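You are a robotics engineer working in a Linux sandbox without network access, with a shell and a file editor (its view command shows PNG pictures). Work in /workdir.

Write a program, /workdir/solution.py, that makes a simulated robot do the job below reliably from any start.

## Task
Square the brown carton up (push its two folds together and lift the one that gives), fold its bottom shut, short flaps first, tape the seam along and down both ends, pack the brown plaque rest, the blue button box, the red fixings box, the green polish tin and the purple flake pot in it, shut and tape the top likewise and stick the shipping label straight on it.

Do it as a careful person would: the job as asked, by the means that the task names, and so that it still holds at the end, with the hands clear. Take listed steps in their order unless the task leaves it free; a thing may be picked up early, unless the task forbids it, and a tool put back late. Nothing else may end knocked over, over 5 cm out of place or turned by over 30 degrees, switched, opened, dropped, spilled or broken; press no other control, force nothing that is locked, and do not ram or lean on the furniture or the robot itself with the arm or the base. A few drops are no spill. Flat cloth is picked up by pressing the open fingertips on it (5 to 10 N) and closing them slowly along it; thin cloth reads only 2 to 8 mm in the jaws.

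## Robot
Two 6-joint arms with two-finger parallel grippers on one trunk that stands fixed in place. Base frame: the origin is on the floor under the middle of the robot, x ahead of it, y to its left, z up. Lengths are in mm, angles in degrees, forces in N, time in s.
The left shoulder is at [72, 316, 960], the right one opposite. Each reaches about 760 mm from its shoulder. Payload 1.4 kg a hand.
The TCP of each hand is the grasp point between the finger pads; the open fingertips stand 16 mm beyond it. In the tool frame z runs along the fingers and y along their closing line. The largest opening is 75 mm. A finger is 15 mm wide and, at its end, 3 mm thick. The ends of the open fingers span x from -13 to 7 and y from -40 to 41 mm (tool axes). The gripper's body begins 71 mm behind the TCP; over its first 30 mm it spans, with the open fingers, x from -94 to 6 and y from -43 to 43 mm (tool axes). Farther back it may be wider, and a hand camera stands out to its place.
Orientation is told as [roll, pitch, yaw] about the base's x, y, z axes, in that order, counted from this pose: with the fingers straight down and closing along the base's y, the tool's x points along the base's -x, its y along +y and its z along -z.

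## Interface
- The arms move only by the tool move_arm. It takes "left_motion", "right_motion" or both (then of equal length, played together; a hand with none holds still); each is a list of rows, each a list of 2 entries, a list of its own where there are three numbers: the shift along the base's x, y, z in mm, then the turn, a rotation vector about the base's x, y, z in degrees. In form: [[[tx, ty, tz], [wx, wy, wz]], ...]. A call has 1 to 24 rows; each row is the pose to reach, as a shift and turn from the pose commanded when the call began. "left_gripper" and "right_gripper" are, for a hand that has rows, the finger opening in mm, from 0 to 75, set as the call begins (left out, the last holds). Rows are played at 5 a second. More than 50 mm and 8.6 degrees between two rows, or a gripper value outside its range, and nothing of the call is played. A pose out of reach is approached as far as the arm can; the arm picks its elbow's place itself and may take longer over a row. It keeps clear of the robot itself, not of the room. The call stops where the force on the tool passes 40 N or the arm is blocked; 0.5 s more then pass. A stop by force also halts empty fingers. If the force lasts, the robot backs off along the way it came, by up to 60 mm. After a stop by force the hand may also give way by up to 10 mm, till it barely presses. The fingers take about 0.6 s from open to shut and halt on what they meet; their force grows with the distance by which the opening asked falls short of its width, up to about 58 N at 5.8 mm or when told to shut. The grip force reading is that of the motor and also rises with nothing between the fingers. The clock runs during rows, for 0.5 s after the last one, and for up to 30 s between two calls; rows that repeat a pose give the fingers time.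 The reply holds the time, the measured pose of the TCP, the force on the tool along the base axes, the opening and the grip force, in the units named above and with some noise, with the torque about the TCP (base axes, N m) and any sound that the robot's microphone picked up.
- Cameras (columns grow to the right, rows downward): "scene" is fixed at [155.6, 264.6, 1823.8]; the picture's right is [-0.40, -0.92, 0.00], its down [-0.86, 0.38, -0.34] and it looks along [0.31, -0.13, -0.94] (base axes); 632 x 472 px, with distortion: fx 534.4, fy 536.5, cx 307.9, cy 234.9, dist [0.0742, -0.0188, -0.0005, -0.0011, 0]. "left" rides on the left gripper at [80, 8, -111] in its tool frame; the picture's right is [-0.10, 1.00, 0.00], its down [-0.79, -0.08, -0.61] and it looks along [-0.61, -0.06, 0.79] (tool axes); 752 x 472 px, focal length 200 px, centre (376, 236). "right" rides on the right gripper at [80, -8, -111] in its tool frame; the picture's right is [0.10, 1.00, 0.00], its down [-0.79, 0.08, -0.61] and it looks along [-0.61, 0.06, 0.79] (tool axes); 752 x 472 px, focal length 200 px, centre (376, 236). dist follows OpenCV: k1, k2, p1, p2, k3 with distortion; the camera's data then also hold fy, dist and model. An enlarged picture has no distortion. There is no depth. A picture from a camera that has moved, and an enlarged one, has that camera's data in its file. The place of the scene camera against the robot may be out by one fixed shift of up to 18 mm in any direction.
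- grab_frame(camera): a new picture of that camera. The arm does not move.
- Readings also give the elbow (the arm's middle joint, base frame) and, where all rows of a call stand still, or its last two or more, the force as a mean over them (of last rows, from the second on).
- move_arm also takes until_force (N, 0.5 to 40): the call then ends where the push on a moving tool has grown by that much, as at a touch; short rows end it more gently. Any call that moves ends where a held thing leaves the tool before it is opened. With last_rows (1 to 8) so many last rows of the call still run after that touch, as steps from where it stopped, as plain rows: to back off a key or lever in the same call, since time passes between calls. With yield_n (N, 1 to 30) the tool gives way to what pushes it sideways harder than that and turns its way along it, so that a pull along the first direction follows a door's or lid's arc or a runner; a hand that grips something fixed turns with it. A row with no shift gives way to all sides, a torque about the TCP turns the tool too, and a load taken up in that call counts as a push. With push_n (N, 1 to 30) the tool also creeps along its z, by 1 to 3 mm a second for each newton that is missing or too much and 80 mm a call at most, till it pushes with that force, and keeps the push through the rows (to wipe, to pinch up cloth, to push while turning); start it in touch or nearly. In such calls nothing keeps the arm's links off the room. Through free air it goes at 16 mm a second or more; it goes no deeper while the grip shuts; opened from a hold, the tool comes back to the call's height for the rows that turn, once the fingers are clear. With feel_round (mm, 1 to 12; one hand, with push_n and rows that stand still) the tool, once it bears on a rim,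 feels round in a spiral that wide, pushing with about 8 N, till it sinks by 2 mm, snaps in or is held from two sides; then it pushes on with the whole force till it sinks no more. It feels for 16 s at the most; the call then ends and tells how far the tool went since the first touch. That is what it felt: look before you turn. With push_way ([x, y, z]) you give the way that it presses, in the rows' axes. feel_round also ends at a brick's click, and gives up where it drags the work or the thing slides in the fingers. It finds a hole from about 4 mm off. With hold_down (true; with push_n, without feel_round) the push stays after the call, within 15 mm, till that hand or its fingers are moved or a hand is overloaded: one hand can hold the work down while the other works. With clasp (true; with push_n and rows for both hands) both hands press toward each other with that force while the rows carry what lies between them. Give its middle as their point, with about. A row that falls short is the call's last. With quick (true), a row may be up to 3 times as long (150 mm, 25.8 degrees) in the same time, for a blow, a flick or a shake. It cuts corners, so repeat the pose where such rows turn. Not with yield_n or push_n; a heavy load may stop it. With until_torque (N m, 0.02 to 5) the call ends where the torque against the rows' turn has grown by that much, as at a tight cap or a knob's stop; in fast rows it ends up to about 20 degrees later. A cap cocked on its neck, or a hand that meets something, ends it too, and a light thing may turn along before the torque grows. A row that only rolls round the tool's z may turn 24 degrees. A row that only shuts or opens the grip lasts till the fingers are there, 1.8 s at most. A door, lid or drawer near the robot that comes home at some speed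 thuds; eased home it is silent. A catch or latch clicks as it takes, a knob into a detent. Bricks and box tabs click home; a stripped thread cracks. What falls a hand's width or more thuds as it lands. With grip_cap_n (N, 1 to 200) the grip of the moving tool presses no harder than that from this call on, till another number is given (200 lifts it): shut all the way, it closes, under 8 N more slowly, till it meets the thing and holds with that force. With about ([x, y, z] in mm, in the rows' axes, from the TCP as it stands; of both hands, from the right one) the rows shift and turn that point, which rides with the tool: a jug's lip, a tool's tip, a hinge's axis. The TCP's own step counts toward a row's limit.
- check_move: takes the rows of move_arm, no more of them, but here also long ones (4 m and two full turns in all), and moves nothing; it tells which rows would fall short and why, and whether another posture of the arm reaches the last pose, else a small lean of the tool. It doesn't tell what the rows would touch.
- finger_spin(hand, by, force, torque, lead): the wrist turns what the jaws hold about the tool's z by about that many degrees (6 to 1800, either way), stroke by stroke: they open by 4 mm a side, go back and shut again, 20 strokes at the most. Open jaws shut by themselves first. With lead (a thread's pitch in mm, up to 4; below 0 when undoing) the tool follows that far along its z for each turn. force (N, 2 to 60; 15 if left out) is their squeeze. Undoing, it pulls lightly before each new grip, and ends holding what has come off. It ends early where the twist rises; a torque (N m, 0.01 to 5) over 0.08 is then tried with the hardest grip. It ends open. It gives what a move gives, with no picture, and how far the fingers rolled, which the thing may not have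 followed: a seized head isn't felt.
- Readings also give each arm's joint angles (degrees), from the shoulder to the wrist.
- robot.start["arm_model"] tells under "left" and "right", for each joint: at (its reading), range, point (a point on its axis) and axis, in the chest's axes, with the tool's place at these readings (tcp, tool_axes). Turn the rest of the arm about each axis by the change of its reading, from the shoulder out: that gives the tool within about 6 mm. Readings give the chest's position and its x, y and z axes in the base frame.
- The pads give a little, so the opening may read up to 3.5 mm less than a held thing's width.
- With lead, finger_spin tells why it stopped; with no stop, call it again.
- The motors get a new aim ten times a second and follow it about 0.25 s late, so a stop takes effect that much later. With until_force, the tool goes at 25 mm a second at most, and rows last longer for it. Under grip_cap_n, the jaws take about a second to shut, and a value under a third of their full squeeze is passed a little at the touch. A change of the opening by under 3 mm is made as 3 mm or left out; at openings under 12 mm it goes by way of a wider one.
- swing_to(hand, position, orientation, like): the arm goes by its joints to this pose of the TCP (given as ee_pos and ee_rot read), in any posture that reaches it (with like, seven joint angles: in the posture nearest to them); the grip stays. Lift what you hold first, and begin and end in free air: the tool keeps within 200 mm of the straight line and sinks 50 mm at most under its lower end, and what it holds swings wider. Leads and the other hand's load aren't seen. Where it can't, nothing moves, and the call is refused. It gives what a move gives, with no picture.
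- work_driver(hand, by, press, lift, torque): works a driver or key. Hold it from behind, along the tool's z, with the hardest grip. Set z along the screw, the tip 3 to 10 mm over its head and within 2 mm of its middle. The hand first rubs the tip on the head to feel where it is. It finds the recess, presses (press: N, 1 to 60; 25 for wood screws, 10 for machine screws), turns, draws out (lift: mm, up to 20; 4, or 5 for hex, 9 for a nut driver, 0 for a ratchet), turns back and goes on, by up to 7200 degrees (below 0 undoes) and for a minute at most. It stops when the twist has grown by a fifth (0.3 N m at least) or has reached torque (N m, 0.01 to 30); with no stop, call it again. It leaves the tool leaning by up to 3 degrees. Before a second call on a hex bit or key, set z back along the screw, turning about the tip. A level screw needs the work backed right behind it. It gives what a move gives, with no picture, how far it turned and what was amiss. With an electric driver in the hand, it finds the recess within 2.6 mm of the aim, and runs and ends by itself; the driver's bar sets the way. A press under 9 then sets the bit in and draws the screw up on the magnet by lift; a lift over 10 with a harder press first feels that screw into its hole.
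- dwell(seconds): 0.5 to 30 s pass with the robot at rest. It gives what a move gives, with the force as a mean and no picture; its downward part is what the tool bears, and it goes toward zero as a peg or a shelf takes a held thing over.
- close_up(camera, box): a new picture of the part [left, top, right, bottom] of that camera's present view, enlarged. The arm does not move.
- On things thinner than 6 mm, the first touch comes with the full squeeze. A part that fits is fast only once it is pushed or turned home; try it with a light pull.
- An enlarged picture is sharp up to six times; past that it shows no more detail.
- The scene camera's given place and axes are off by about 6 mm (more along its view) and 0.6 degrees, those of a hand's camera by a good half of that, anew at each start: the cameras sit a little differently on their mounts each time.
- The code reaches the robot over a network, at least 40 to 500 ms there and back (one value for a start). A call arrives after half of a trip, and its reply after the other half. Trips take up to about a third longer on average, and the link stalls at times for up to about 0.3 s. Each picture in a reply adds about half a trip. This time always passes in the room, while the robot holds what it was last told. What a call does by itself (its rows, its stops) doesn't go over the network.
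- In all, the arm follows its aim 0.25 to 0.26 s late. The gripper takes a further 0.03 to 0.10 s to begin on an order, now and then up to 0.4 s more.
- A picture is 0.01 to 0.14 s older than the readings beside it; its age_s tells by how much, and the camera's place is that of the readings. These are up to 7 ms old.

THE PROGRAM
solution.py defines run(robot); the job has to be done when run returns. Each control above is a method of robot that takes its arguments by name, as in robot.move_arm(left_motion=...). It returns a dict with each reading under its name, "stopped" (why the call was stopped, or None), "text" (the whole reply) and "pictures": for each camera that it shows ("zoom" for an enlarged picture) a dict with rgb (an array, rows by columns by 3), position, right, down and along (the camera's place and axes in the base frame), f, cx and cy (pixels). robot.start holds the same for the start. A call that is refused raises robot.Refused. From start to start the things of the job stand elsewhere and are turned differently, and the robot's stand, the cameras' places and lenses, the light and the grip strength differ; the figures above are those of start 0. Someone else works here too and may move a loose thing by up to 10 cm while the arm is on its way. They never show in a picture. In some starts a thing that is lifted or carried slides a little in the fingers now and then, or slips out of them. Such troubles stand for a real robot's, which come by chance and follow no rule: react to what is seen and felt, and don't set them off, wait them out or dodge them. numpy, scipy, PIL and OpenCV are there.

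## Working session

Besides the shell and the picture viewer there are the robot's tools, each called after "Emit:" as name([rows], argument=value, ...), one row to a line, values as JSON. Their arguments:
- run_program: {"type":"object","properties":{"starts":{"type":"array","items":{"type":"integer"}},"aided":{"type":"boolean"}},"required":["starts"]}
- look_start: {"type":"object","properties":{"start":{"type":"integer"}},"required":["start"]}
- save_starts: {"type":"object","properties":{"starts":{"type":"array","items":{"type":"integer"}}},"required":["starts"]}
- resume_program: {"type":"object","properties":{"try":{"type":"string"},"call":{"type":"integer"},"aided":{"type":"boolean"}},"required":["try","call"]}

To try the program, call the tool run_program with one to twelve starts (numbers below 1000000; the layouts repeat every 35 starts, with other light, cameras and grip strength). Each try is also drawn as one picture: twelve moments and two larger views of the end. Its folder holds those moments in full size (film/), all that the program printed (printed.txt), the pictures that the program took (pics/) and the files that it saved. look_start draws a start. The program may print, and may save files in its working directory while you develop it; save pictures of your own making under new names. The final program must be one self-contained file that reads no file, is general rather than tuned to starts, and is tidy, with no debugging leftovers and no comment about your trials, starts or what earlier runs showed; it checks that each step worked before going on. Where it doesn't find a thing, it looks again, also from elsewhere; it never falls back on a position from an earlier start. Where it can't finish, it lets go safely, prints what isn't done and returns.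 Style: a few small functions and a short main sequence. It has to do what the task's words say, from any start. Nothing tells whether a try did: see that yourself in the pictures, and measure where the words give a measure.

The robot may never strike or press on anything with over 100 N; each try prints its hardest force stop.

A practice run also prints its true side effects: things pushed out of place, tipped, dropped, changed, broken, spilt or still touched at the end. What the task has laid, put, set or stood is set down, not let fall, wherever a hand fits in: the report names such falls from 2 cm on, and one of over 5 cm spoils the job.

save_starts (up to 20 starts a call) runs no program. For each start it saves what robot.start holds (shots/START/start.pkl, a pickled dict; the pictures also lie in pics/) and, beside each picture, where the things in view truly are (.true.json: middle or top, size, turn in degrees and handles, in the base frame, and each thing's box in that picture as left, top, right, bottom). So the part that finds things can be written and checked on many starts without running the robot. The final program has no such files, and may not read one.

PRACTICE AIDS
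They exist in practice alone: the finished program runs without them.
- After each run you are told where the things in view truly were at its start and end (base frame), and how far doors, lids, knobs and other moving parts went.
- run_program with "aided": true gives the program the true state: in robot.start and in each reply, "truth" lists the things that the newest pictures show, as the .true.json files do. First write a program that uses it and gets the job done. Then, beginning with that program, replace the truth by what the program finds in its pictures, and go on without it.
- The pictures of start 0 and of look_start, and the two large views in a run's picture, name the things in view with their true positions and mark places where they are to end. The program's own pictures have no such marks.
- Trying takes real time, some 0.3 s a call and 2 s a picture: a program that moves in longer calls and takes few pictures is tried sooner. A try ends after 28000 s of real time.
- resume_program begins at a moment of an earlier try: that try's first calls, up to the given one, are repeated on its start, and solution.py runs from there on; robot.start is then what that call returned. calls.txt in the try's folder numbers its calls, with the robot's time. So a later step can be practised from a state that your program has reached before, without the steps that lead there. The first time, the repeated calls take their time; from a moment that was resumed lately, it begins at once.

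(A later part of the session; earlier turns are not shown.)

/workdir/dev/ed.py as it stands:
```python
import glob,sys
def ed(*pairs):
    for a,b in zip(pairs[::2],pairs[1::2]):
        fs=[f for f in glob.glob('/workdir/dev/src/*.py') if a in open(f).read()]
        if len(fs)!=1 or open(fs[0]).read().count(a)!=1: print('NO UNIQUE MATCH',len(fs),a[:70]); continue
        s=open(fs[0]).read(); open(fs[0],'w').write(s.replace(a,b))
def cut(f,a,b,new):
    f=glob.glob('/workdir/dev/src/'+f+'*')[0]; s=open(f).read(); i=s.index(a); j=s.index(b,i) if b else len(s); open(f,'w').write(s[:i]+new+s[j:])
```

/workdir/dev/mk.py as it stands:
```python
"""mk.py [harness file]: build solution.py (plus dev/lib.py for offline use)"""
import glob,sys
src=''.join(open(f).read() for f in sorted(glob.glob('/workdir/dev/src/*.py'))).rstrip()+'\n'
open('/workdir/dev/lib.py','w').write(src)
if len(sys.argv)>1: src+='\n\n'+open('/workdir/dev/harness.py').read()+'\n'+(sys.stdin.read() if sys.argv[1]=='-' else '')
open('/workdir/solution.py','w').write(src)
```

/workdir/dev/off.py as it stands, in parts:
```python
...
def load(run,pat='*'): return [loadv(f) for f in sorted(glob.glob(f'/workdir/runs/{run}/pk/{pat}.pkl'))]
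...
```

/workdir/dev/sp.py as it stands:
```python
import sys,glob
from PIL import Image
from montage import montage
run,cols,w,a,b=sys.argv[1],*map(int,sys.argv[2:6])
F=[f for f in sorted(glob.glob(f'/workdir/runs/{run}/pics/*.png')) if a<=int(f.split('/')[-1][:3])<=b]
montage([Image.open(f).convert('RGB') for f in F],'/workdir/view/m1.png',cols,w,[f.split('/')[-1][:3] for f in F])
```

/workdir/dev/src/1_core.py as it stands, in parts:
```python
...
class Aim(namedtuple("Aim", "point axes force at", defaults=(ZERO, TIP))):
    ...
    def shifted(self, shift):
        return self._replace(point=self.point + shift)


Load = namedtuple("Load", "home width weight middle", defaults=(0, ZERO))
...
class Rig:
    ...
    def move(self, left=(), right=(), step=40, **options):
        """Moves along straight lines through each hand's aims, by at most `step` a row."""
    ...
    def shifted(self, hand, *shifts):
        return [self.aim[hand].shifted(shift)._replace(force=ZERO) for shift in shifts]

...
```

```bash
cd /workdir/dev; python sp.py 105_start200 4 450 139 183; sed -n 120,152p ../runs/105_start200/calls.txt | tr '\n' ';'; sed -n '/^class Rig/,$p' src/1_core.py
```

```text
120 273.6 s close_up;121 275.6 s move_arm;122 277.4 s move_arm;123 277.5 s grab_frame;124 280.2 s move_arm;125 280.3 s grab_frame;126 281.4 s move_arm;127 286.1 s move_arm;128 287.9 s move_arm;129 289.2 s move_arm;130 290.2 s move_arm;131 291.0 s swing_to;132 295.7 s move_arm;133 297.8 s move_arm;134 299.2 s move_arm;135 300.6 s move_arm;136 303.8 s move_arm;137 304.6 s swing_to;138 305.4 s swing_to;139 305.5 s close_up;140 316.5 s move_arm;141 316.5 s close_up;142 318.8 s move_arm;143 318.9 s close_up;144 320.9 s move_arm;145 322.8 s move_arm;146 325.4 s move_arm;147 326.4 s move_arm;148 330.8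 s move_arm;149 331.8 s move_arm;150 334.4 s move_arm;151 336.0 s move_arm;152 338.4 s move_arm;class Rig:
    """Moves the hands to true aims: it allows for joint offsets and sag, and pushes by the joints' stiffness."""

    def __init__(self, robot):
        self.robot, self.reply, self.heard = robot, robot.start, ""
        self.table = 740 * Z
        self.errors = {"left": np.zeros(12), "right": np.zeros(12), "scene": np.zeros(6)}
        self.load = {}
        self.wide = {camera: View(camera, picture) for camera, picture in robot.start["pictures"].items()}
        self.mount = {}
        for hand in SIDE:
            tcp, tool = self.read_pose(hand)
            self.mount[hand] = tool.T @ (self.wide[hand].eye - tcp), tool.T @ self.wide[hand].axes
        self.joints, self.sent, self.aim, self.adrift = {}, {}, {}, set()
        self.take_over()

    def call(self, control, **arguments):
        try:
            reply = getattr(self.robot, control)(**arguments)
        except self.robot.Refused as refusal:
            raise Stopped(f"{control} was refused: {refusal}")
        if "left_ee_pos" in reply:
            self.reply = reply
        self.heard += " ".join(line for line in reply.get("text", "").split("\n") if "heard" in line)
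        return reply

    def listen(self):
        """The sounds since this was last asked."""
        heard, self.heard = self.heard, ""
        return heard

    def read_pose(self, hand):
        tool = Rotation.from_euler("xyz", self.reply[hand + "_ee_rot"], degrees=True).as_matrix() @ DOWN
        return vec(*self.reply[hand + "_ee_pos"]), tool

    def read_joints(self, hand):
        return np.delete(self.reply[hand + "_joint angles"], 2)

    def width(self, hand):
        return self.reply[hand + "_width"]

    def holds(self, hand):
        return hand in self.load and abs(self.width(hand) - self.load[hand].width) < 7

    def true_pose(self, hand, q):
        tcp, tool = forward(hand, q + self.errors[hand][:6] + sag(hand, q))
        return tcp - self.table, tool

    def where(self, hand, at=TIP):
        tcp, tool = self.true_pose(hand, self.read_joints(hand))
        return tcp + tool @ at

    def lag(self, hand):
        return self.aim[hand].point - self.where(hand, self.aim[hand].at)

    def span(self):
        return np.linalg.norm(self.where("left") - self.where("right"))

    def posture(self, hand, q):
        tcp, tool = self.true_pose(hand, q)
        return Aim(tcp + tool @ TIP, tool)

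    def take_over(self):
        """Goes on from where the arms are."""
        for hand in SIDE:
            self.joints[hand], self.sent[hand] = self.read_joints(hand), self.read_pose(hand)
            self.aim[hand] = self.posture(hand, self.joints[hand])
            self.adrift.add(hand)

    def room(self, hand, aim):
        """How far the joints stay from their limits at this aim."""
        q = inverse(hand, aim.point + self.table - aim.axes @ aim.at, aim.axes) - self.errors[hand][:6]
        return min((q - JOINT_LOW - JOINT_ROOM[0]).min(), (JOINT_HIGH - JOINT_ROOM[1] - q).min())

    def solve(self, hand, aim):
        """The joint command for an aim. Out of reach, the tool leans and the point is kept."""
        point, offset = aim.point + self.table, self.errors[hand][:6]
        low, high = JOINT_LOW + JOINT_ROOM[0] + offset, JOINT_HIGH - JOINT_ROOM[1] + offset

        def miss(q):
            tcp, tool = forward(hand, q)
            return np.r_[tcp + tool @ aim.at - point, .3 * turn_of(tool @ aim.axes.T)]

        q = inverse(hand, point - aim.axes @ aim.at, aim.axes)
        if (q < low).any() or (q > high).any():
            q = least_squares(miss, np.clip(q, low + 1, high - 1), bounds=(low, high), ftol=1e-4).x
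        torque = torques(hand, q, aim.force, aim.at)
        if self.holds(hand):
            torque += torques(hand, q, self.load[hand].weight * Z, self.load[hand].middle)
        return np.clip(q - offset - sag(hand, q) + torque / JOINT_STIFFNESS, JOINT_LOW, JOINT_HIGH)

    def play(self, paths, grip=None, rest=0, **options):
        """Runs through lists of joint commands, of one length for both hands."""
        rows = {hand: [] for hand in paths}
        for goals in zip(*paths.values()):
            count = 1
            while True:
                leg = {hand: [forward(hand, q) for q in np.linspace(self.joints[hand], goal, count + 1)]
                       for hand, goal in zip(paths, goals)}
                longest = max(stride(a, b, 44, 8) for poses in leg.values() for a, b in zip(poses, poses[1:]))
                if longest <= 1:
                    break
                count = int(np.ceil(count * longest))
            for hand, goal in zip(paths, goals):
                rows[hand] += leg[hand][1:]
                self.joints[hand] = goal
        rows = {hand: poses + poses[-1:] * rest for hand, poses in rows.items()}
        for first in range(0, max(map(len, rows.values())), MOST_ROWS):
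            arguments = dict(options)
            for hand in rows:
                (tcp, tool), part = self.sent[hand], rows[hand][first:first + MOST_ROWS]
                arguments[hand + "_motion"] = [[(p - tcp).tolist(), turn_of(r @ tool.T).tolist()] for p, r in part]
                if grip is not None and first == 0:
                    arguments[hand + "_gripper"] = float(grip)
                self.sent[hand] = part[-1]
            self.check(self.call("move_arm", **arguments))

    def check(self, reply):
        if reply["stopped"] or "out of reach" in reply["text"] and not self.adrift:
            self.take_over()
            raise Stopped(reply["stopped"] or "a pose is out of reach")

    def move(self, left=(), right=(), step=40, **options):
        """Moves along straight lines through each hand's aims, by at most `step` a row."""
        ways = {hand: way for hand, way in zip(SIDE, (left, right)) if way}
        paths = {hand: [] for hand in ways}
        for i in range(max(map(len, ways.values()))):
            legs = {}
            for hand, way in ways.items():
                old, new = self.aim[hand], way[min(i, len(way) - 1)]
                legs[hand] = old.shifted(old.axes @ (new.at - old.at)), new
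                self.aim[hand] = new
            count = max(1, int(np.ceil(max(stride(*leg, step, 7) for leg in legs.values()))))
            for hand, leg in legs.items():
                paths[hand] += [self.solve(hand, between(*leg, (k + 1) / count)) for k in range(count)]
        self.play(paths, **options)

    def both(self, aim, stages, **options):
        """Moves both hands through aim(hand, *stage)."""
        self.move(*([aim(hand, *stage) for stage in stages] for hand in SIDE), **options)

    def swing(self, grip=None, rest=0, **aims):
        """Goes through free air by the joints."""
        self.aim.update(aims)
        self.play({hand: [self.solve(hand, aim)] for hand, aim in aims.items()}, grip, rest)
        for hand in sorted(self.adrift.intersection(aims)):
            self.settle(hand)

    def grip(self, hand, opening, force=200):
        self.load.pop(hand, None)
        self.move(**{hand: [self.aim[hand]]}, grip=min(opening, 75), grip_cap_n=force, rest=4)

    def take(self, hand, load, force=200):
        """Shuts the fingers and tells whether they hold the load."""
        self.grip(hand, 0, force)
        self.load[hand] = load
        return self.holds(hand)

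    def put_back(self, hand):
        """Sets down what the hand holds, along an arc that lays it level if its heavy end has sunk."""
        if self.holds(hand):
            home, width, _, middle = self.load[hand]
            arc = (200, .7), (110, .55), (60, .2), (25, .05), (2, 0)
            way = [home.shifted(up * Z + share * home.axes @ middle) for up, share in arc]
            self.swing(**{hand: way[0]})
            self.move(**{hand: way[1:]}, step=12)
            del self.load[hand]
            self.move(**{hand: [home]}, rest=1)
            self.grip(hand, width + 33)
            self.move(**{hand: [home.shifted(170 * Z)]})

    def wait(self, seconds):
        self.call("dwell", seconds=seconds)

    def shifted(self, hand, *shifts):
        return [self.aim[hand].shifted(shift)._replace(force=ZERO) for shift in shifts]

    def settle(self, hand):
        """After a stop, makes the commanded pose known again by an absolute move on the spot."""
        self.adrift.remove(hand)
        tcp, tool = self.sent[hand] = forward(hand, self.joints[hand])
        angles = Rotation.from_matrix(tool @ DOWN).as_euler("xyz", degrees=True)
        self.check(self.call("swing_to", hand=hand, position=tcp.tolist(), orientation=angles.tolist(),
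                             like=np.insert(self.joints[hand], 2, 0).tolist()))

    @contextmanager
    def backing_off(self):
        """Where an arm is stopped, both hands draw back, so that the step can be tried again."""
        try:
            yield
        except Stopped as stop:
            print(f"Backing off: {stop}")
            self.draw_back()

    def draw_back(self):
        def retreat(hand):
            self.aim[hand] = self.posture(hand, self.read_joints(hand))
            back = -50 * self.aim[hand].axes[:, 2]
            up = max(200 - self.aim[hand].point[2], 100 if self.holds(hand) else 55)
            self.move(**{hand: self.shifted(hand, back, back + up * Z)})

        for side in reversed(SIDE):
            try:
                retreat(side)
            except Stopped:
                retreat(side)

    def camera_pose(self, camera, q, errors):
        if camera == "scene":
            return self.wide[camera].eye + errors[:3] - self.table, turn(errors[3:]) @ self.wide[camera].axes
        tcp, tool = forward(camera, q + errors[:6] + sag(camera, q))
        eye, frame = self.mount[camera]
        return tcp + tool @ (eye + errors[6:9]) - self.table, tool @ turn(errors[9:]) @ frame

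    def look(self, camera, points=None):
        """A new picture, enlarged to the part that holds these points."""
        q = self.read_joints(camera) if camera in SIDE else None
        eye, frame = self.camera_pose(camera, q, self.errors[camera])
        if points is None:
            view = View(camera, self.call("grab_frame", camera=camera)["pictures"][camera])
        else:
            wide, d = self.wide[camera], (points - eye) @ frame
            pixels = np.clip(d[:, :2] / np.maximum(d[:, 2:], 1) * wide.focal + wide.centre, 0, wide.size)
            half = wide.size * np.clip((np.ptp(pixels, axis=0) / wide.size).max(), 1 / 6, .98) / 2
            middle = np.clip((pixels.min(0) + pixels.max(0)) / 2, half, wide.size - half)
            box = np.r_[middle - half, middle + half].astype(int).tolist()
            view = View(camera, self.call("close_up", camera=camera, box=box)["pictures"]["zoom"])
        view.eye, view.axes, view.joints, view.opening = eye, frame, q, self.reply.get(camera + "_width", 0)
        return view


def stride(a, b, distance, angle):
    """How many steps of this distance and angle lie between two poses."""
    return max(np.linalg.norm(b[0] - a[0]) / distance, np.linalg.norm(turn_of(b[1] @ a[1].T)) / angle)


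def between(a, b, share):
    return Aim(a.point + share * (b.point - a.point), turn(share * turn_of(b.axes @ a.axes.T)) @ a.axes,
               a.force + share * (b.force - a.force), b.at)
```

View /workdir/view/m1.png

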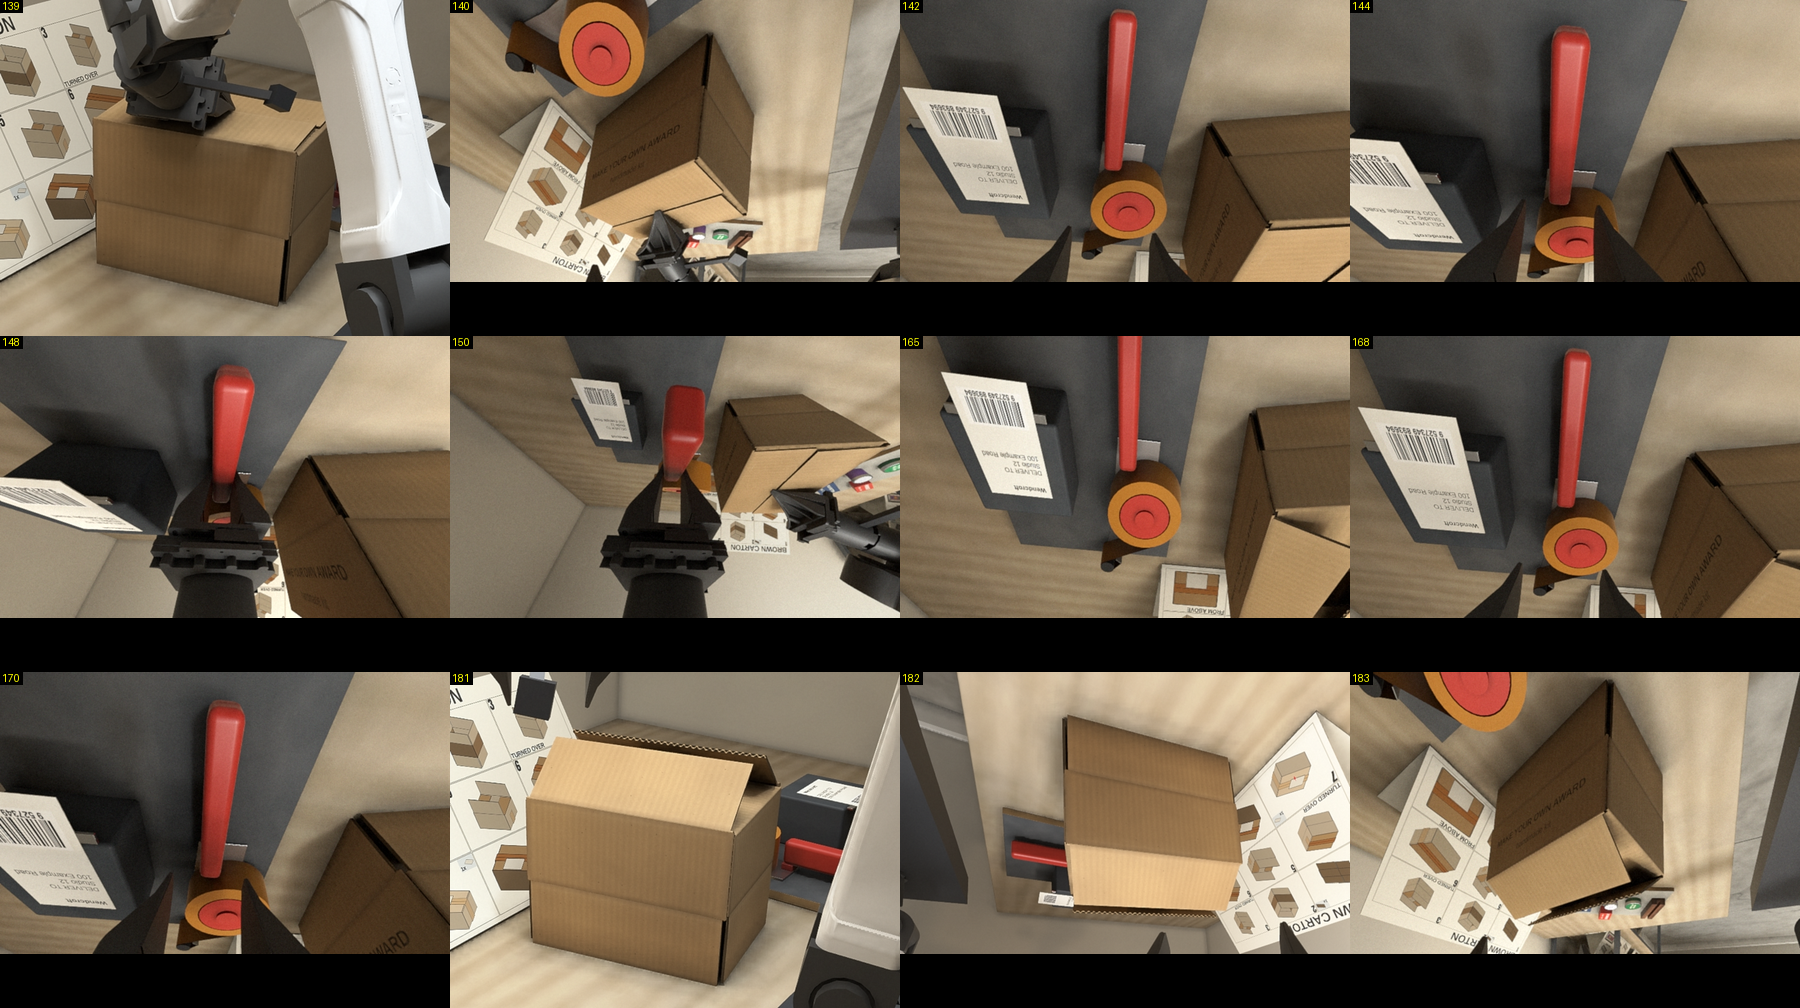

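```bash
cd /workdir/dev; grep -n "^Load" -B2 -A1 src/1_core.py; python - <<'E'
from ed import *
ed("""            home, width, _, middle = self.load[hand]
""","""            home, width, weight, middle = self.load[hand]
""")
ed("""            self.move(**{hand: way[1:]}, step=12)
            del self.load[hand]
""","""            # What has slid down in the fingers lands early, so after a stop the next go ends higher.
            self.load[hand] = Load(home.shifted(8 * Z), width, weight, middle)
            self.move(**{hand: way[1:]}, step=12)
            self.load[hand] = self.load[hand]._replace(weight=0)
""")
E
python mk.py; diff ../solution.py solution_105.py; python -m pyflakes ../solution.py 2>&1 | head; awk 'length>120' ../solution.py; grep -n "pickle\|open(\|truth" ../solution.py
```

```text
108-
109-
110:Load = namedtuple("Load", "home width weight middle", defaults=(0, ZERO))
111-
387c387
<             home, width, weight, middle = self.load[hand]
---
>             home, width, _, middle = self.load[hand]
391,392d390
<             # What has slid down in the fingers lands early, so after a stop the next go ends higher.
<             self.load[hand] = Load(home.shifted(8 * Z), width, weight, middle)
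394c392
<             self.load[hand] = self.load[hand]._replace(weight=0)
---
>             del self.load[hand]
804c802
<         guess, reach = best.place, grain * 280 / np.clip(radius, 60, 150)
---
>         guess, reach = best.place, grain * max(1.3, 280 / max(radius, 60))
1356c1354
< SPREAD = {angle: standing(UPRIGHT, (angle, 0)) for angle in (-35, -40, -45)}
---
> SPREAD = {angle: standing(UPRIGHT, (angle, 0)) for angle in (-35, -40)}
python3.13: No module named pyflakes
```

Emit:
run_program(starts=[202,204,205,206,207,208,210,211,212,213,234,235])

```text
start 202: the program ran to its end; ended at 947 s after 432 calls; force stops 0; side effects: none; picture: runs/107_start202/film.png
truly, at the start (base frame, mm): brown carton middle [527.0, 125.0, 742.0], turned -90.0 degrees; brown plaque rest middle [429.0, 443.0, 767.0], turned 115.0 degrees; brown carton inside top [482.0, 125.0, 828.0], turned -90.0 degrees; blue button box middle [666.0, 504.0, 769.0], turned 115.0 degrees; red fixings box middle [553.0, 545.0, 770.0], turned 115.0 degrees; green polish tin middle [514.0, 439.0, 766.0], turned 115.0 degrees; purple flake pot middle [594.0, 448.0, 774.0], turned 115.0 degrees; shipping label middle [507.0, -417.0, 830.0], turned -90.0 degrees; label feeder middle [533.0, -417.0, 792.0], turned -90.0 degrees; packing board middle [552.0, -345.0, 747.0], turned -90.0 degrees; red tape gun middle [550.0, -260.0, 784.0], turned 0.0 degrees; brown carton right bottom flap middle [437.0, -80.0, 745.0], turned to -0.0 degrees (shut 90.0, open 0.0); order board middle [551.0, 489.0, 747.0], turned 115.0 degrees; brown carton back bottom flap middle [433.0, -45.0, 752.0], turned to 0.0 degrees (shut 90.0, open 0.0)
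truly, at the end (base frame, mm): brown carton middle [474.0, -135.0, 792.0], turned -170.0 degrees; brown carton inside top [459.0, -49.0, 748.0], turned -170.0 degrees; shipping label middle [468.0, -86.0, 845.0], turned -79.0 degrees; brown carton right top flap middle [381.0, -63.0, 839.0], turned to 90.0 degrees (shut 90.0, open 0.0); brown carton front top flap middle [467.0, -92.0, 843.0], turned to 90.2 degrees (shut 90.0, open 0.0); brown carton right wall middle [339.0, -71.0, 792.0], turned to 89.8 degrees (shut 90.0, open 0.0); brown carton back top flap middle [451.0, -6.0, 843.0], turned to 90.2 degrees (shut 90.0, open 0.0); brown carton left top flap middle [536.0, -36.0, 839.0], turned to 90.0 degrees (shut 90.0, open 0.0); red tape gun middle [555.0, -259.0, 784.0], turned -2.0 degrees; label feeder middle [533.0, -417.0, 792.0], turned -90.0 degrees; brown carton front bottom flap middle [467.0, -92.0, 742.0], turned to 90.0 degrees (shut 90.0, open 0.0); brown carton back wall middle [443.0, 36.0, 792.0], turned to 90.2 degrees (shut 90.0, open 0.0); packing board middle [552.0, -345.0, 747.0], turned -90.0 degrees
truly, parts that move: brown carton right bottom flap turns from 90 (shut) to 0 (open) degrees: -0 at the start, -0 to 144.3 on the way, 89.7 at the end; brown carton back bottom flap turns from 90 (shut) to 0 (open) degrees: 0 at the start, 0 to 90.3 on the way, 90 at the end; brown carton left wall turns from 90 (shut) to 0 (open) degrees: 2 at the start, 2 to 122.5 on the way, 89.8 at the end; brown carton left bottom flap turns from 90 (shut) to 0 (open) degrees: 0 at the start, 0 to 145.1 on the way, 89.7 at the end; brown carton left top flap turns from 90 (shut) to 0 (open) degrees: 0 at the start, -77.6 to 137.2 on the way, 90 at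 the end; brown carton front bottom flap turns from 90 (shut) to 0 (open) degrees: 0 at the start, 0 to 90.3 on the way, 90 at the end; brown carton back wall turns from 90 (shut) to 0 (open) degrees: 178 at the start, 45 to 178 on the way, 90.2 at the end; brown carton right wall turns from 90 (shut) to 0 (open) degrees: 2 at the start, 2 to 135 on the way, 89.8 at the end
Backing off: stopped in row 6 (left hand): the held thing left the tool; the commanded pose is now the measured one
Backing off: stopped in row 4 (left hand): the held thing left the tool; the commanded pose is now the measured one
The carton is packed, taped and labelled.

start 204: the program ran to its end; ended at 945 s after 384 calls; force stops 0; side effects: none; picture: runs/107_start204/film.png
truly, at the start (base frame, mm): brown carton middle [428.0, 80.0, 742.0], turned -85.0 degrees; brown plaque rest middle [417.0, 469.0, 767.0], turned 58.0 degrees; brown carton inside top [383.0, 76.0, 828.0], turned -85.0 degrees; blue button box middle [598.0, 305.0, 769.0], turned 58.0 degrees; red fixings box middle [570.0, 422.0, 770.0], turned 58.0 degrees; green polish tin middle [460.0, 396.0, 766.0], turned 58.0 degrees; purple flake pot middle [512.0, 334.0, 774.0], turned 58.0 degrees; shipping label middle [463.0, -480.0, 830.0], turned -92.0 degrees; brown carton back bottom flap middle [350.0, -98.0, 752.0], turned to 0.0 degrees (shut 90.0, open 0.0); brown carton front bottom flap middle [334.0, 71.0, 742.0], turned to 0.0 degrees (shut 90.0, open 0.0); brown carton left bottom flap middle [335.0, 106.0, 749.0], turned to 0.0 degrees (shut 90.0, open 0.0); brown carton back wall middle [444.0, -89.0, 752.0], turned to 178.0 degrees (shut 90.0, open 0.0); brown carton left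 wall middle [424.0, 115.0, 749.0], turned to 2.0 degrees (shut 90.0, open 0.0); brown carton back top flap middle [537.0, -80.0, 752.0], turned to 0.0 degrees (shut 90.0, open 0.0); brown carton front top flap middle [521.0, 89.0, 742.0], turned to 0.0 degrees (shut 90.0, open 0.0); brown carton left top flap middle [514.0, 123.0, 749.0], turned to 0.0 degrees (shut 90.0, open 0.0)
truly, at the end (base frame, mm): brown carton middle [464.0, -144.0, 792.0], turned -171.0 degrees; brown carton inside top [451.0, -58.0, 748.0], turned -171.0 degrees; blue button box middle [512.0, -23.0, 761.0], turned -171.0 degrees; shipping label middle [457.0, -98.0, 845.0], turned -80.0 degrees; brown carton right top flap middle [373.0, -70.0, 839.0], turned to 90.0 degrees (shut 90.0, open 0.0); brown carton front top flap middle [458.0, -101.0, 843.0], turned to 90.2 degrees (shut 90.0, open 0.0); brown carton right wall middle [330.0, -77.0, 792.0], turned to 89.8 degrees (shut 90.0, open 0.0); red tape gun middle [509.0, -329.0, 784.0], turned -4.0 degrees; brown carton back top flap middle [443.0, -15.0, 843.0], turned to 90.2 degrees (shut 90.0, open 0.0); label feeder middle [489.0, -481.0, 792.0], turned -92.0 degrees; brown carton back wall middle [437.0, 28.0, 792.0], turned to 90.2 degrees (shut 90.0, open 0.0); brown carton left top flap middle [528.0, -46.0, 839.0], turned to 90.0 degrees (shut 90.0, open 0.0); packing board middle [510.0, -410.0, 747.0], turned -92.0 degrees; order board middle [522.0, 392.0, 747.0], turned 58.0 degrees; brown carton front bottom flap middle [458.0, -101.0, 742.0], turned to 90.0 degrees (shut 90.0, open 0.0)
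truly, parts that move: brown carton back bottom flap turns from 90 (shut) to 0 (open) degrees: 0 at the start, 0 to 90.3 on the way, 90 at the end; brown carton front bottom flap turns from 90 (shut) to 0 (open) degrees: 0 at the start, 0 to 90.3 on the way, 90 at the end; brown carton left bottom flap turns from 90 (shut) to 0 (open) degrees: 0 at the start, 0 to 144.4 on the way, 89.7 at the end; brown carton back wall turns from 90 (shut) to 0 (open) degrees: 178 at the start, 45 to 178 on the way, 90.2 at the end; brown carton left wall turns from 90 (shut) to 0 (open) degrees: 2 at the start, 2 to 120 on the way, 89.8 at the end; brown carton back top flap turns from 90 (shut) to 0 (open) degrees: 0 at the start, -0.6 to 90.3 on the way, 90.2 at the end; brown carton front top flap turns from 90 (shut) to 0 (open) degrees: 0 at the start, -4.9 to 90.3 on the way, 90.2 at the end; brown carton left top flap turns from 90 (shut) to 0 (open) degrees: 0 at the start, -72 to 137.2 on the way, 90 at the end
The carton is packed, taped and labelled.

start 205: the program ran to its end; ended at 970 s after 386 calls; force stops 0; side effects: none; picture: runs/107_start205/film.png
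truly, at the start (base frame, mm): brown plaque rest middle [627.0, 360.0, 767.0], turned -135.0 degrees; brown carton inside top [371.0, 133.0, 828.0], turned -101.0 degrees; blue button box middle [489.0, 561.0, 769.0], turned -135.0 degrees; red fixings box middle [489.0, 441.0, 770.0], turned -135.0 degrees; green polish tin middle [602.0, 441.0, 766.0], turned -135.0 degrees; purple flake pot middle [565.0, 513.0, 774.0], turned -135.0 degrees; shipping label middle [393.0, -410.0, 830.0], turned -91.0 degrees; label feeder middle [419.0, -410.0, 792.0], turned -91.0 degrees; packing board middle [439.0, -338.0, 747.0], turned -91.0 degrees; red tape gun middle [439.0, -253.0, 784.0], turned -1.0 degrees; brown carton right wall middle [375.0, -77.0, 745.0], turned to 2.0 degrees (shut 90.0, open 0.0); brown carton right bottom flap middle [287.0, -60.0, 745.0], turned to -0.0 degrees (shut 90.0, open 0.0); brown carton right top flap middle [464.0, -95.0, 745.0], turned to -0.0 degrees (shut 90.0, open 0.0); brown carton back wall middle [382.0, -43.0, 752.0], turned to 178.0 degrees (shut 90.0, open 0.0); brown carton back bottom flap middle [290.0, -25.0, 752.0], turned to 0.0 degrees (shut 90.0, open 0.0); brown carton back top flap middle [474.0, -61.0, 752.0], turned to 0.0 degrees (shut 90.0, open 0.0)
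truly, at the end (base frame, mm): brown carton middle [475.0, -120.0, 792.0], turned -166.0 degrees; brown plaque rest middle [492.0, -69.0, 759.0], turned 15.0 degrees; brown carton inside top [454.0, -35.0, 748.0], turned -166.0 degrees; shipping label middle [463.0, -75.0, 845.0], turned -77.0 degrees; brown carton right top flap middle [378.0, -54.0, 839.0], turned to 90.0 degrees (shut 90.0, open 0.0); brown carton front top flap middle [464.0, -78.0, 843.0], turned to 90.2 degrees (shut 90.0, open 0.0); red tape gun middle [438.0, -256.0, 784.0], turned -3.0 degrees; label feeder middle [419.0, -410.0, 792.0], turned -91.0 degrees; brown carton right wall middle [336.0, -64.0, 792.0], turned to 89.9 degrees (shut 90.0, open 0.0); brown carton back top flap middle [444.0, 7.0, 843.0], turned to 90.1 degrees (shut 90.0, open 0.0); packing board middle [439.0, -338.0, 747.0], turned -91.0 degrees; brown carton left top flap middle [531.0, -17.0, 839.0], turned to 90.0 degrees (shut 90.0, open 0.0); brown carton back wall middle [434.0, 49.0, 792.0], turned to 90.1 degrees (shut 90.0, open 0.0); brown carton front bottom flap middle [464.0, -78.0, 742.0], turned to 90.0 degrees (shut 90.0, open 0.0)
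truly, parts that move: brown carton right wall turns from 90 (shut) to 0 (open) degrees: 2 at the start, 2 to 135 on the way, 89.9 at the end; brown carton right bottom flap turns from 90 (shut) to 0 (open) degrees: -0 at the start, -0 to 144.9 on the way, 89.7 at the end; brown carton right top flap turns from 90 (shut) to 0 (open) degrees: -0 at the start, -74.5 to 135.2 on the way, 90 at the end; brown carton back wall turns from 90 (shut) to 0 (open) degrees: 178 at the start, 45 to 178 on the way, 90.1 at the end; brown carton back bottom flap turns from 90 (shut) to 0 (open) degrees: 0 at the start, 0 to 90.4 on the way, 90 at the end; brown carton back top flap turns from 90 (shut) to 0 (open) degrees: 0 at the start, -0.3 to 90.3 on the way, 90.1 at the end; brown carton left wall turns from 90 (shut) to 0 (open) degrees: 2 at the start, 2 to 135 on the way, 89.9 at the end; brown carton left top flap turns from 90 (shut) to 0 (open) degrees: 0 at the start, -73.8 to 137.2 on the way, 90 at the end
The carton is packed, taped and labelled.

start 206: the program ran to its end; ended at 856 s after 383 calls; force stops 0; side effects: none; picture: runs/107_start206/film.png
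truly, at the start (base frame, mm): brown carton middle [346.0, 83.0, 742.0], turned -93.0 degrees; brown plaque rest middle [409.0, 523.0, 767.0], turned 41.0 degrees; brown carton inside top [302.0, 85.0, 828.0], turned -93.0 degrees; blue button box middle [533.0, 313.0, 769.0], turned 41.0 degrees; red fixings box middle [541.0, 433.0, 770.0], turned 41.0 degrees; green polish tin middle [428.0, 440.0, 766.0], turned 41.0 degrees; purple flake pot middle [460.0, 366.0, 774.0], turned 41.0 degrees; shipping label middle [358.0, -428.0, 830.0], turned -88.0 degrees; brown carton back bottom flap middle [243.0, -82.0, 752.0], turned to 0.0 degrees (shut 90.0, open 0.0); brown carton back wall middle [337.0, -87.0, 752.0], turned to 178.0 degrees (shut 90.0, open 0.0); brown carton front bottom flap middle [252.0, 88.0, 742.0], turned to 0.0 degrees (shut 90.0, open 0.0); brown carton left bottom flap middle [258.0, 123.0, 749.0], turned to 0.0 degrees (shut 90.0, open 0.0); brown carton left wall middle [348.0, 118.0, 749.0], turned to 2.0 degrees (shut 90.0, open 0.0); brown carton back top flap middle [430.0, -92.0, 752.0], turned to 0.0 degrees (shut 90.0, open 0.0); brown carton front top flap middle [440.0, 77.0, 742.0], turned to 0.0 degrees (shut 90.0, open 0.0); brown carton left top flap middle [438.0, 113.0, 749.0], turned to 0.0 degrees (shut 90.0, open 0.0)
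truly, at the end (base frame, mm): brown carton middle [472.0, -131.0, 792.0], turned -168.0 degrees; brown carton inside top [454.0, -47.0, 748.0], turned -168.0 degrees; blue button box middle [506.0, -9.0, 761.0], turned -168.0 degrees; shipping label middle [458.0, -86.0, 845.0], turned -78.0 degrees; brown carton right top flap middle [377.0, -63.0, 839.0], turned to 90.0 degrees (shut 90.0, open 0.0); red tape gun middle [413.0, -271.0, 784.0], turned 0.0 degrees; brown carton front top flap middle [463.0, -89.0, 843.0], turned to 90.2 degrees (shut 90.0, open 0.0); label feeder middle [384.0, -428.0, 792.0], turned -88.0 degrees; brown carton right wall middle [334.0, -72.0, 792.0], turned to 89.8 degrees (shut 90.0, open 0.0); packing board middle [401.0, -355.0, 747.0], turned -88.0 degrees; brown carton back top flap middle [444.0, -4.0, 843.0], turned to 90.2 degrees (shut 90.0, open 0.0); brown carton left top flap middle [530.0, -30.0, 839.0], turned to 90.0 degrees (shut 90.0, open 0.0); order board middle [487.0, 419.0, 747.0], turned 41.0 degrees; brown carton back wall middle [435.0, 38.0, 792.0], turned to 90.2 degrees (shut 90.0, open 0.0); brown carton front bottom flap middle [463.0, -89.0, 742.0], turned to 90.0 degrees (shut 90.0, open 0.0)
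truly, parts that move: brown carton back bottom flap turns from 90 (shut) to 0 (open) degrees: 0 at the start, 0 to 90.3 on the way, 90 at the end; brown carton back wall turns from 90 (shut) to 0 (open) degrees: 178 at the start, 45 to 178 on the way, 90.2 at the end; brown carton front bottom flap turns from 90 (shut) to 0 (open) degrees: 0 at the start, 0 to 90.3 on the way, 90 at the end; brown carton left bottom flap turns from 90 (shut) to 0 (open) degrees: 0 at the start, 0 to 142.6 on the way, 89.7 at the end; brown carton left wall turns from 90 (shut) to 0 (open) degrees: 2 at the start, 2 to 135 on the way, 89.8 at the end; brown carton back top flap turns from 90 (shut) to 0 (open) degrees: 0 at the start, 0 to 90.3 on the way, 90.2 at the end; brown carton front top flap turns from 90 (shut) to 0 (open) degrees: 0 at the start, -6.4 to 90.3 on the way, 90.2 at the end; brown carton left top flap turns from 90 (shut) to 0 (open) degrees: 0 at the start, -71 to 137.2 on the way, 90 at the end
The carton is packed, taped and labelled.

start 207: the program ran to its end; ended at 867 s after 391 calls; force stops 0; side effects: none; picture: runs/107_start207/film.png
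truly, at the start (base frame, mm): brown plaque rest middle [462.0, 581.0, 767.0], turned 34.0 degrees; brown carton inside top [432.0, 125.0, 828.0], turned -90.0 degrees; blue button box middle [560.0, 357.0, 769.0], turned 34.0 degrees; red fixings box middle [582.0, 475.0, 770.0], turned 34.0 degrees; green polish tin middle [471.0, 497.0, 766.0], turned 34.0 degrees; purple flake pot middle [494.0, 419.0, 774.0], turned 34.0 degrees; shipping label middle [457.0, -417.0, 830.0], turned -90.0 degrees; brown carton back bottom flap middle [383.0, -45.0, 752.0], turned to 0.0 degrees (shut 90.0, open 0.0); brown carton right bottom flap middle [387.0, -80.0, 745.0], turned to -0.0 degrees (shut 90.0, open 0.0); brown carton front bottom flap middle [383.0, 125.0, 742.0], turned to 0.0 degrees (shut 90.0, open 0.0); brown carton left bottom flap middle [387.0, 160.0, 749.0], turned to 0.0 degrees (shut 90.0, open 0.0); brown carton back wall middle [477.0, -45.0, 752.0], turned to 178.0 degrees (shut 90.0, open 0.0); brown carton right wall middle [477.0, -80.0, 745.0], turned to 2.0 degrees (shut 90.0, open 0.0); order board middle [527.0, 468.0, 747.0], turned 34.0 degrees; brown carton left wall middle [477.0, 160.0, 749.0], turned to 2.0 degrees (shut 90.0, open 0.0); brown carton back top flap middle [571.0, -45.0, 752.0], turned to 0.0 degrees (shut 90.0, open 0.0)
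truly, at the end (base frame, mm): brown carton middle [462.0, -117.0, 792.0], turned -164.0 degrees; brown carton inside top [439.0, -33.0, 748.0], turned -164.0 degrees; shipping label middle [444.0, -68.0, 845.0], turned -73.0 degrees; brown carton right top flap middle [363.0, -55.0, 839.0], turned to 90.0 degrees (shut 90.0, open 0.0); brown carton front top flap middle [451.0, -75.0, 843.0], turned to 90.2 degrees (shut 90.0, open 0.0); brown carton right wall middle [321.0, -66.0, 792.0], turned to 89.9 degrees (shut 90.0, open 0.0); red tape gun middle [498.0, -261.0, 784.0], turned -1.0 degrees; label feeder middle [483.0, -417.0, 792.0], turned -90.0 degrees; brown carton back top flap middle [427.0, 9.0, 843.0], turned to 90.2 degrees (shut 90.0, open 0.0); packing board middle [502.0, -345.0, 747.0], turned -90.0 degrees; brown carton back wall middle [415.0, 50.0, 792.0], turned to 90.1 degrees (shut 90.0, open 0.0); brown carton left top flap middle [515.0, -12.0, 839.0], turned to 90.0 degrees (shut 90.0, open 0.0); brown carton front bottom flap middle [451.0, -75.0, 742.0], turned to 90.0 degrees (shut 90.0, open 0.0)
truly, parts that move: brown carton back bottom flap turns from 90 (shut) to 0 (open) degrees: 0 at the start, 0 to 90.4 on the way, 90 at the end; brown carton right bottom flap turns from 90 (shut) to 0 (open) degrees: -0 at the start, -0 to 149.7 on the way, 89.7 at the end; brown carton front bottom flap turns from 90 (shut) to 0 (open) degrees: 0 at the start, 0 to 90.3 on the way, 90 at the end; brown carton left bottom flap turns from 90 (shut) to 0 (open) degrees: 0 at the start, 0 to 140.8 on the way, 89.7 at the end; brown carton back wall turns from 90 (shut) to 0 (open) degrees: 178 at the start, 45 to 178 on the way, 90.1 at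 the end; brown carton right wall turns from 90 (shut) to 0 (open) degrees: 2 at the start, 2 to 135 on the way, 89.9 at the end; brown carton left wall turns from 90 (shut) to 0 (open) degrees: 2 at the start, 2 to 135 on the way, 89.9 at the end; brown carton back top flap turns from 90 (shut) to 0 (open) degrees: 0 at the start, -0.4 to 90.3 on the way, 90.2 at the end
The carton is packed, taped and labelled.

start 208: the program ran to its end; ended at 951 s after 401 calls; force stops 0; side effects: none; picture: runs/107_start208/film.png
truly, at the start (base frame, mm): brown carton middle [343.0, 144.0, 742.0], turned -66.0 degrees; brown plaque rest middle [574.0, 559.0, 767.0], turned -54.0 degrees; brown carton inside top [302.0, 126.0, 828.0], turned -66.0 degrees; blue button box middle [353.0, 455.0, 769.0], turned -54.0 degrees; red fixings box middle [472.0, 436.0, 770.0], turned -54.0 degrees; green polish tin middle [490.0, 548.0, 766.0], turned -54.0 degrees; purple flake pot middle [413.0, 523.0, 774.0], turned -54.0 degrees; shipping label middle [354.0, -387.0, 830.0], turned -86.0 degrees; brown carton front bottom flap middle [257.0, 106.0, 742.0], turned to 0.0 degrees (shut 90.0, open 0.0); brown carton left bottom flap middle [246.0, 140.0, 749.0], turned to 0.0 degrees (shut 90.0, open 0.0); brown carton back bottom flap middle [325.0, -49.0, 752.0], turned to 0.0 degrees (shut 90.0, open 0.0); brown carton left wall middle [328.0, 176.0, 749.0], turned to 2.0 degrees (shut 90.0, open 0.0); brown carton back wall middle [411.0, -12.0, 752.0], turned to 178.0 degrees (shut 90.0, open 0.0); brown carton front top flap middle [429.0, 182.0, 742.0], turned to 0.0 degrees (shut 90.0, open 0.0); brown carton left top flap middle [411.0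, 212.0, 749.0], turned to 0.0 degrees (shut 90.0, open 0.0); brown carton back top flap middle [497.0, 26.0, 752.0], turned to 0.0 degrees (shut 90.0, open 0.0)
truly, at the end (base frame, mm): brown carton middle [460.0, -123.0, 792.0], turned -168.0 degrees; brown carton inside top [442.0, -38.0, 748.0], turned -168.0 degrees; shipping label middle [442.0, -75.0, 845.0], turned -77.0 degrees; brown carton right top flap middle [365.0, -55.0, 839.0], turned to 90.0 degrees (shut 90.0, open 0.0); brown carton front top flap middle [451.0, -81.0, 843.0], turned to 90.2 degrees (shut 90.0, open 0.0); red tape gun middle [383.0, -225.0, 784.0], turned 3.0 degrees; brown carton right wall middle [322.0, -64.0, 792.0], turned to 89.8 degrees (shut 90.0, open 0.0); brown carton back top flap middle [432.0, 4.0, 843.0], turned to 90.2 degrees (shut 90.0, open 0.0); label feeder middle [380.0, -385.0, 792.0], turned -86.0 degrees; packing board middle [394.0, -312.0, 747.0], turned -86.0 degrees; brown carton left top flap middle [519.0, -22.0, 839.0], turned to 90.0 degrees (shut 90.0, open 0.0); brown carton front bottom flap middle [451.0, -81.0, 742.0], turned to 90.0 degrees (shut 90.0, open 0.0); order board middle [463.0, 491.0, 747.0], turned -54.0 degrees; brown carton back wall middle [423.0, 47.0, 792.0], turned to 90.2 degrees (shut 90.0, open 0.0)
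truly, parts that move: brown carton front bottom flap turns from 90 (shut) to 0 (open) degrees: 0 at the start, -0.5 to 90.3 on the way, 90 at the end; brown carton left bottom flap turns from 90 (shut) to 0 (open) degrees: 0 at the start, 0 to 144.3 on the way, 89.7 at the end; brown carton back bottom flap turns from 90 (shut) to 0 (open) degrees: 0 at the start, -0.8 to 90.3 on the way, 90 at the end; brown carton left wall turns from 90 (shut) to 0 (open) degrees: 2 at the start, 2 to 120.1 on the way, 89.8 at the end; brown carton back wall turns from 90 (shut) to 0 (open) degrees: 178 at the start, 45 to 178 on the way, 90.2 at the end; brown carton front top flap turns from 90 (shut) to 0 (open) degrees: 0 at the start, -8.5 to 90.3 on the way, 90.2 at the end; brown carton left top flap turns from 90 (shut) to 0 (open) degrees: 0 at the start, -75.5 to 137.2 on the way, 90 at the end; brown carton back top flap turns from 90 (shut) to 0 (open) degrees: 0 at the start, 0 to 90.3 on the way, 90.2 at the end
The carton is packed, taped and labelled.

start 210: the program ran to its end; ended at 571 s after 244 calls; force stops 0; side effects: none; picture: runs/107_start210/film.png
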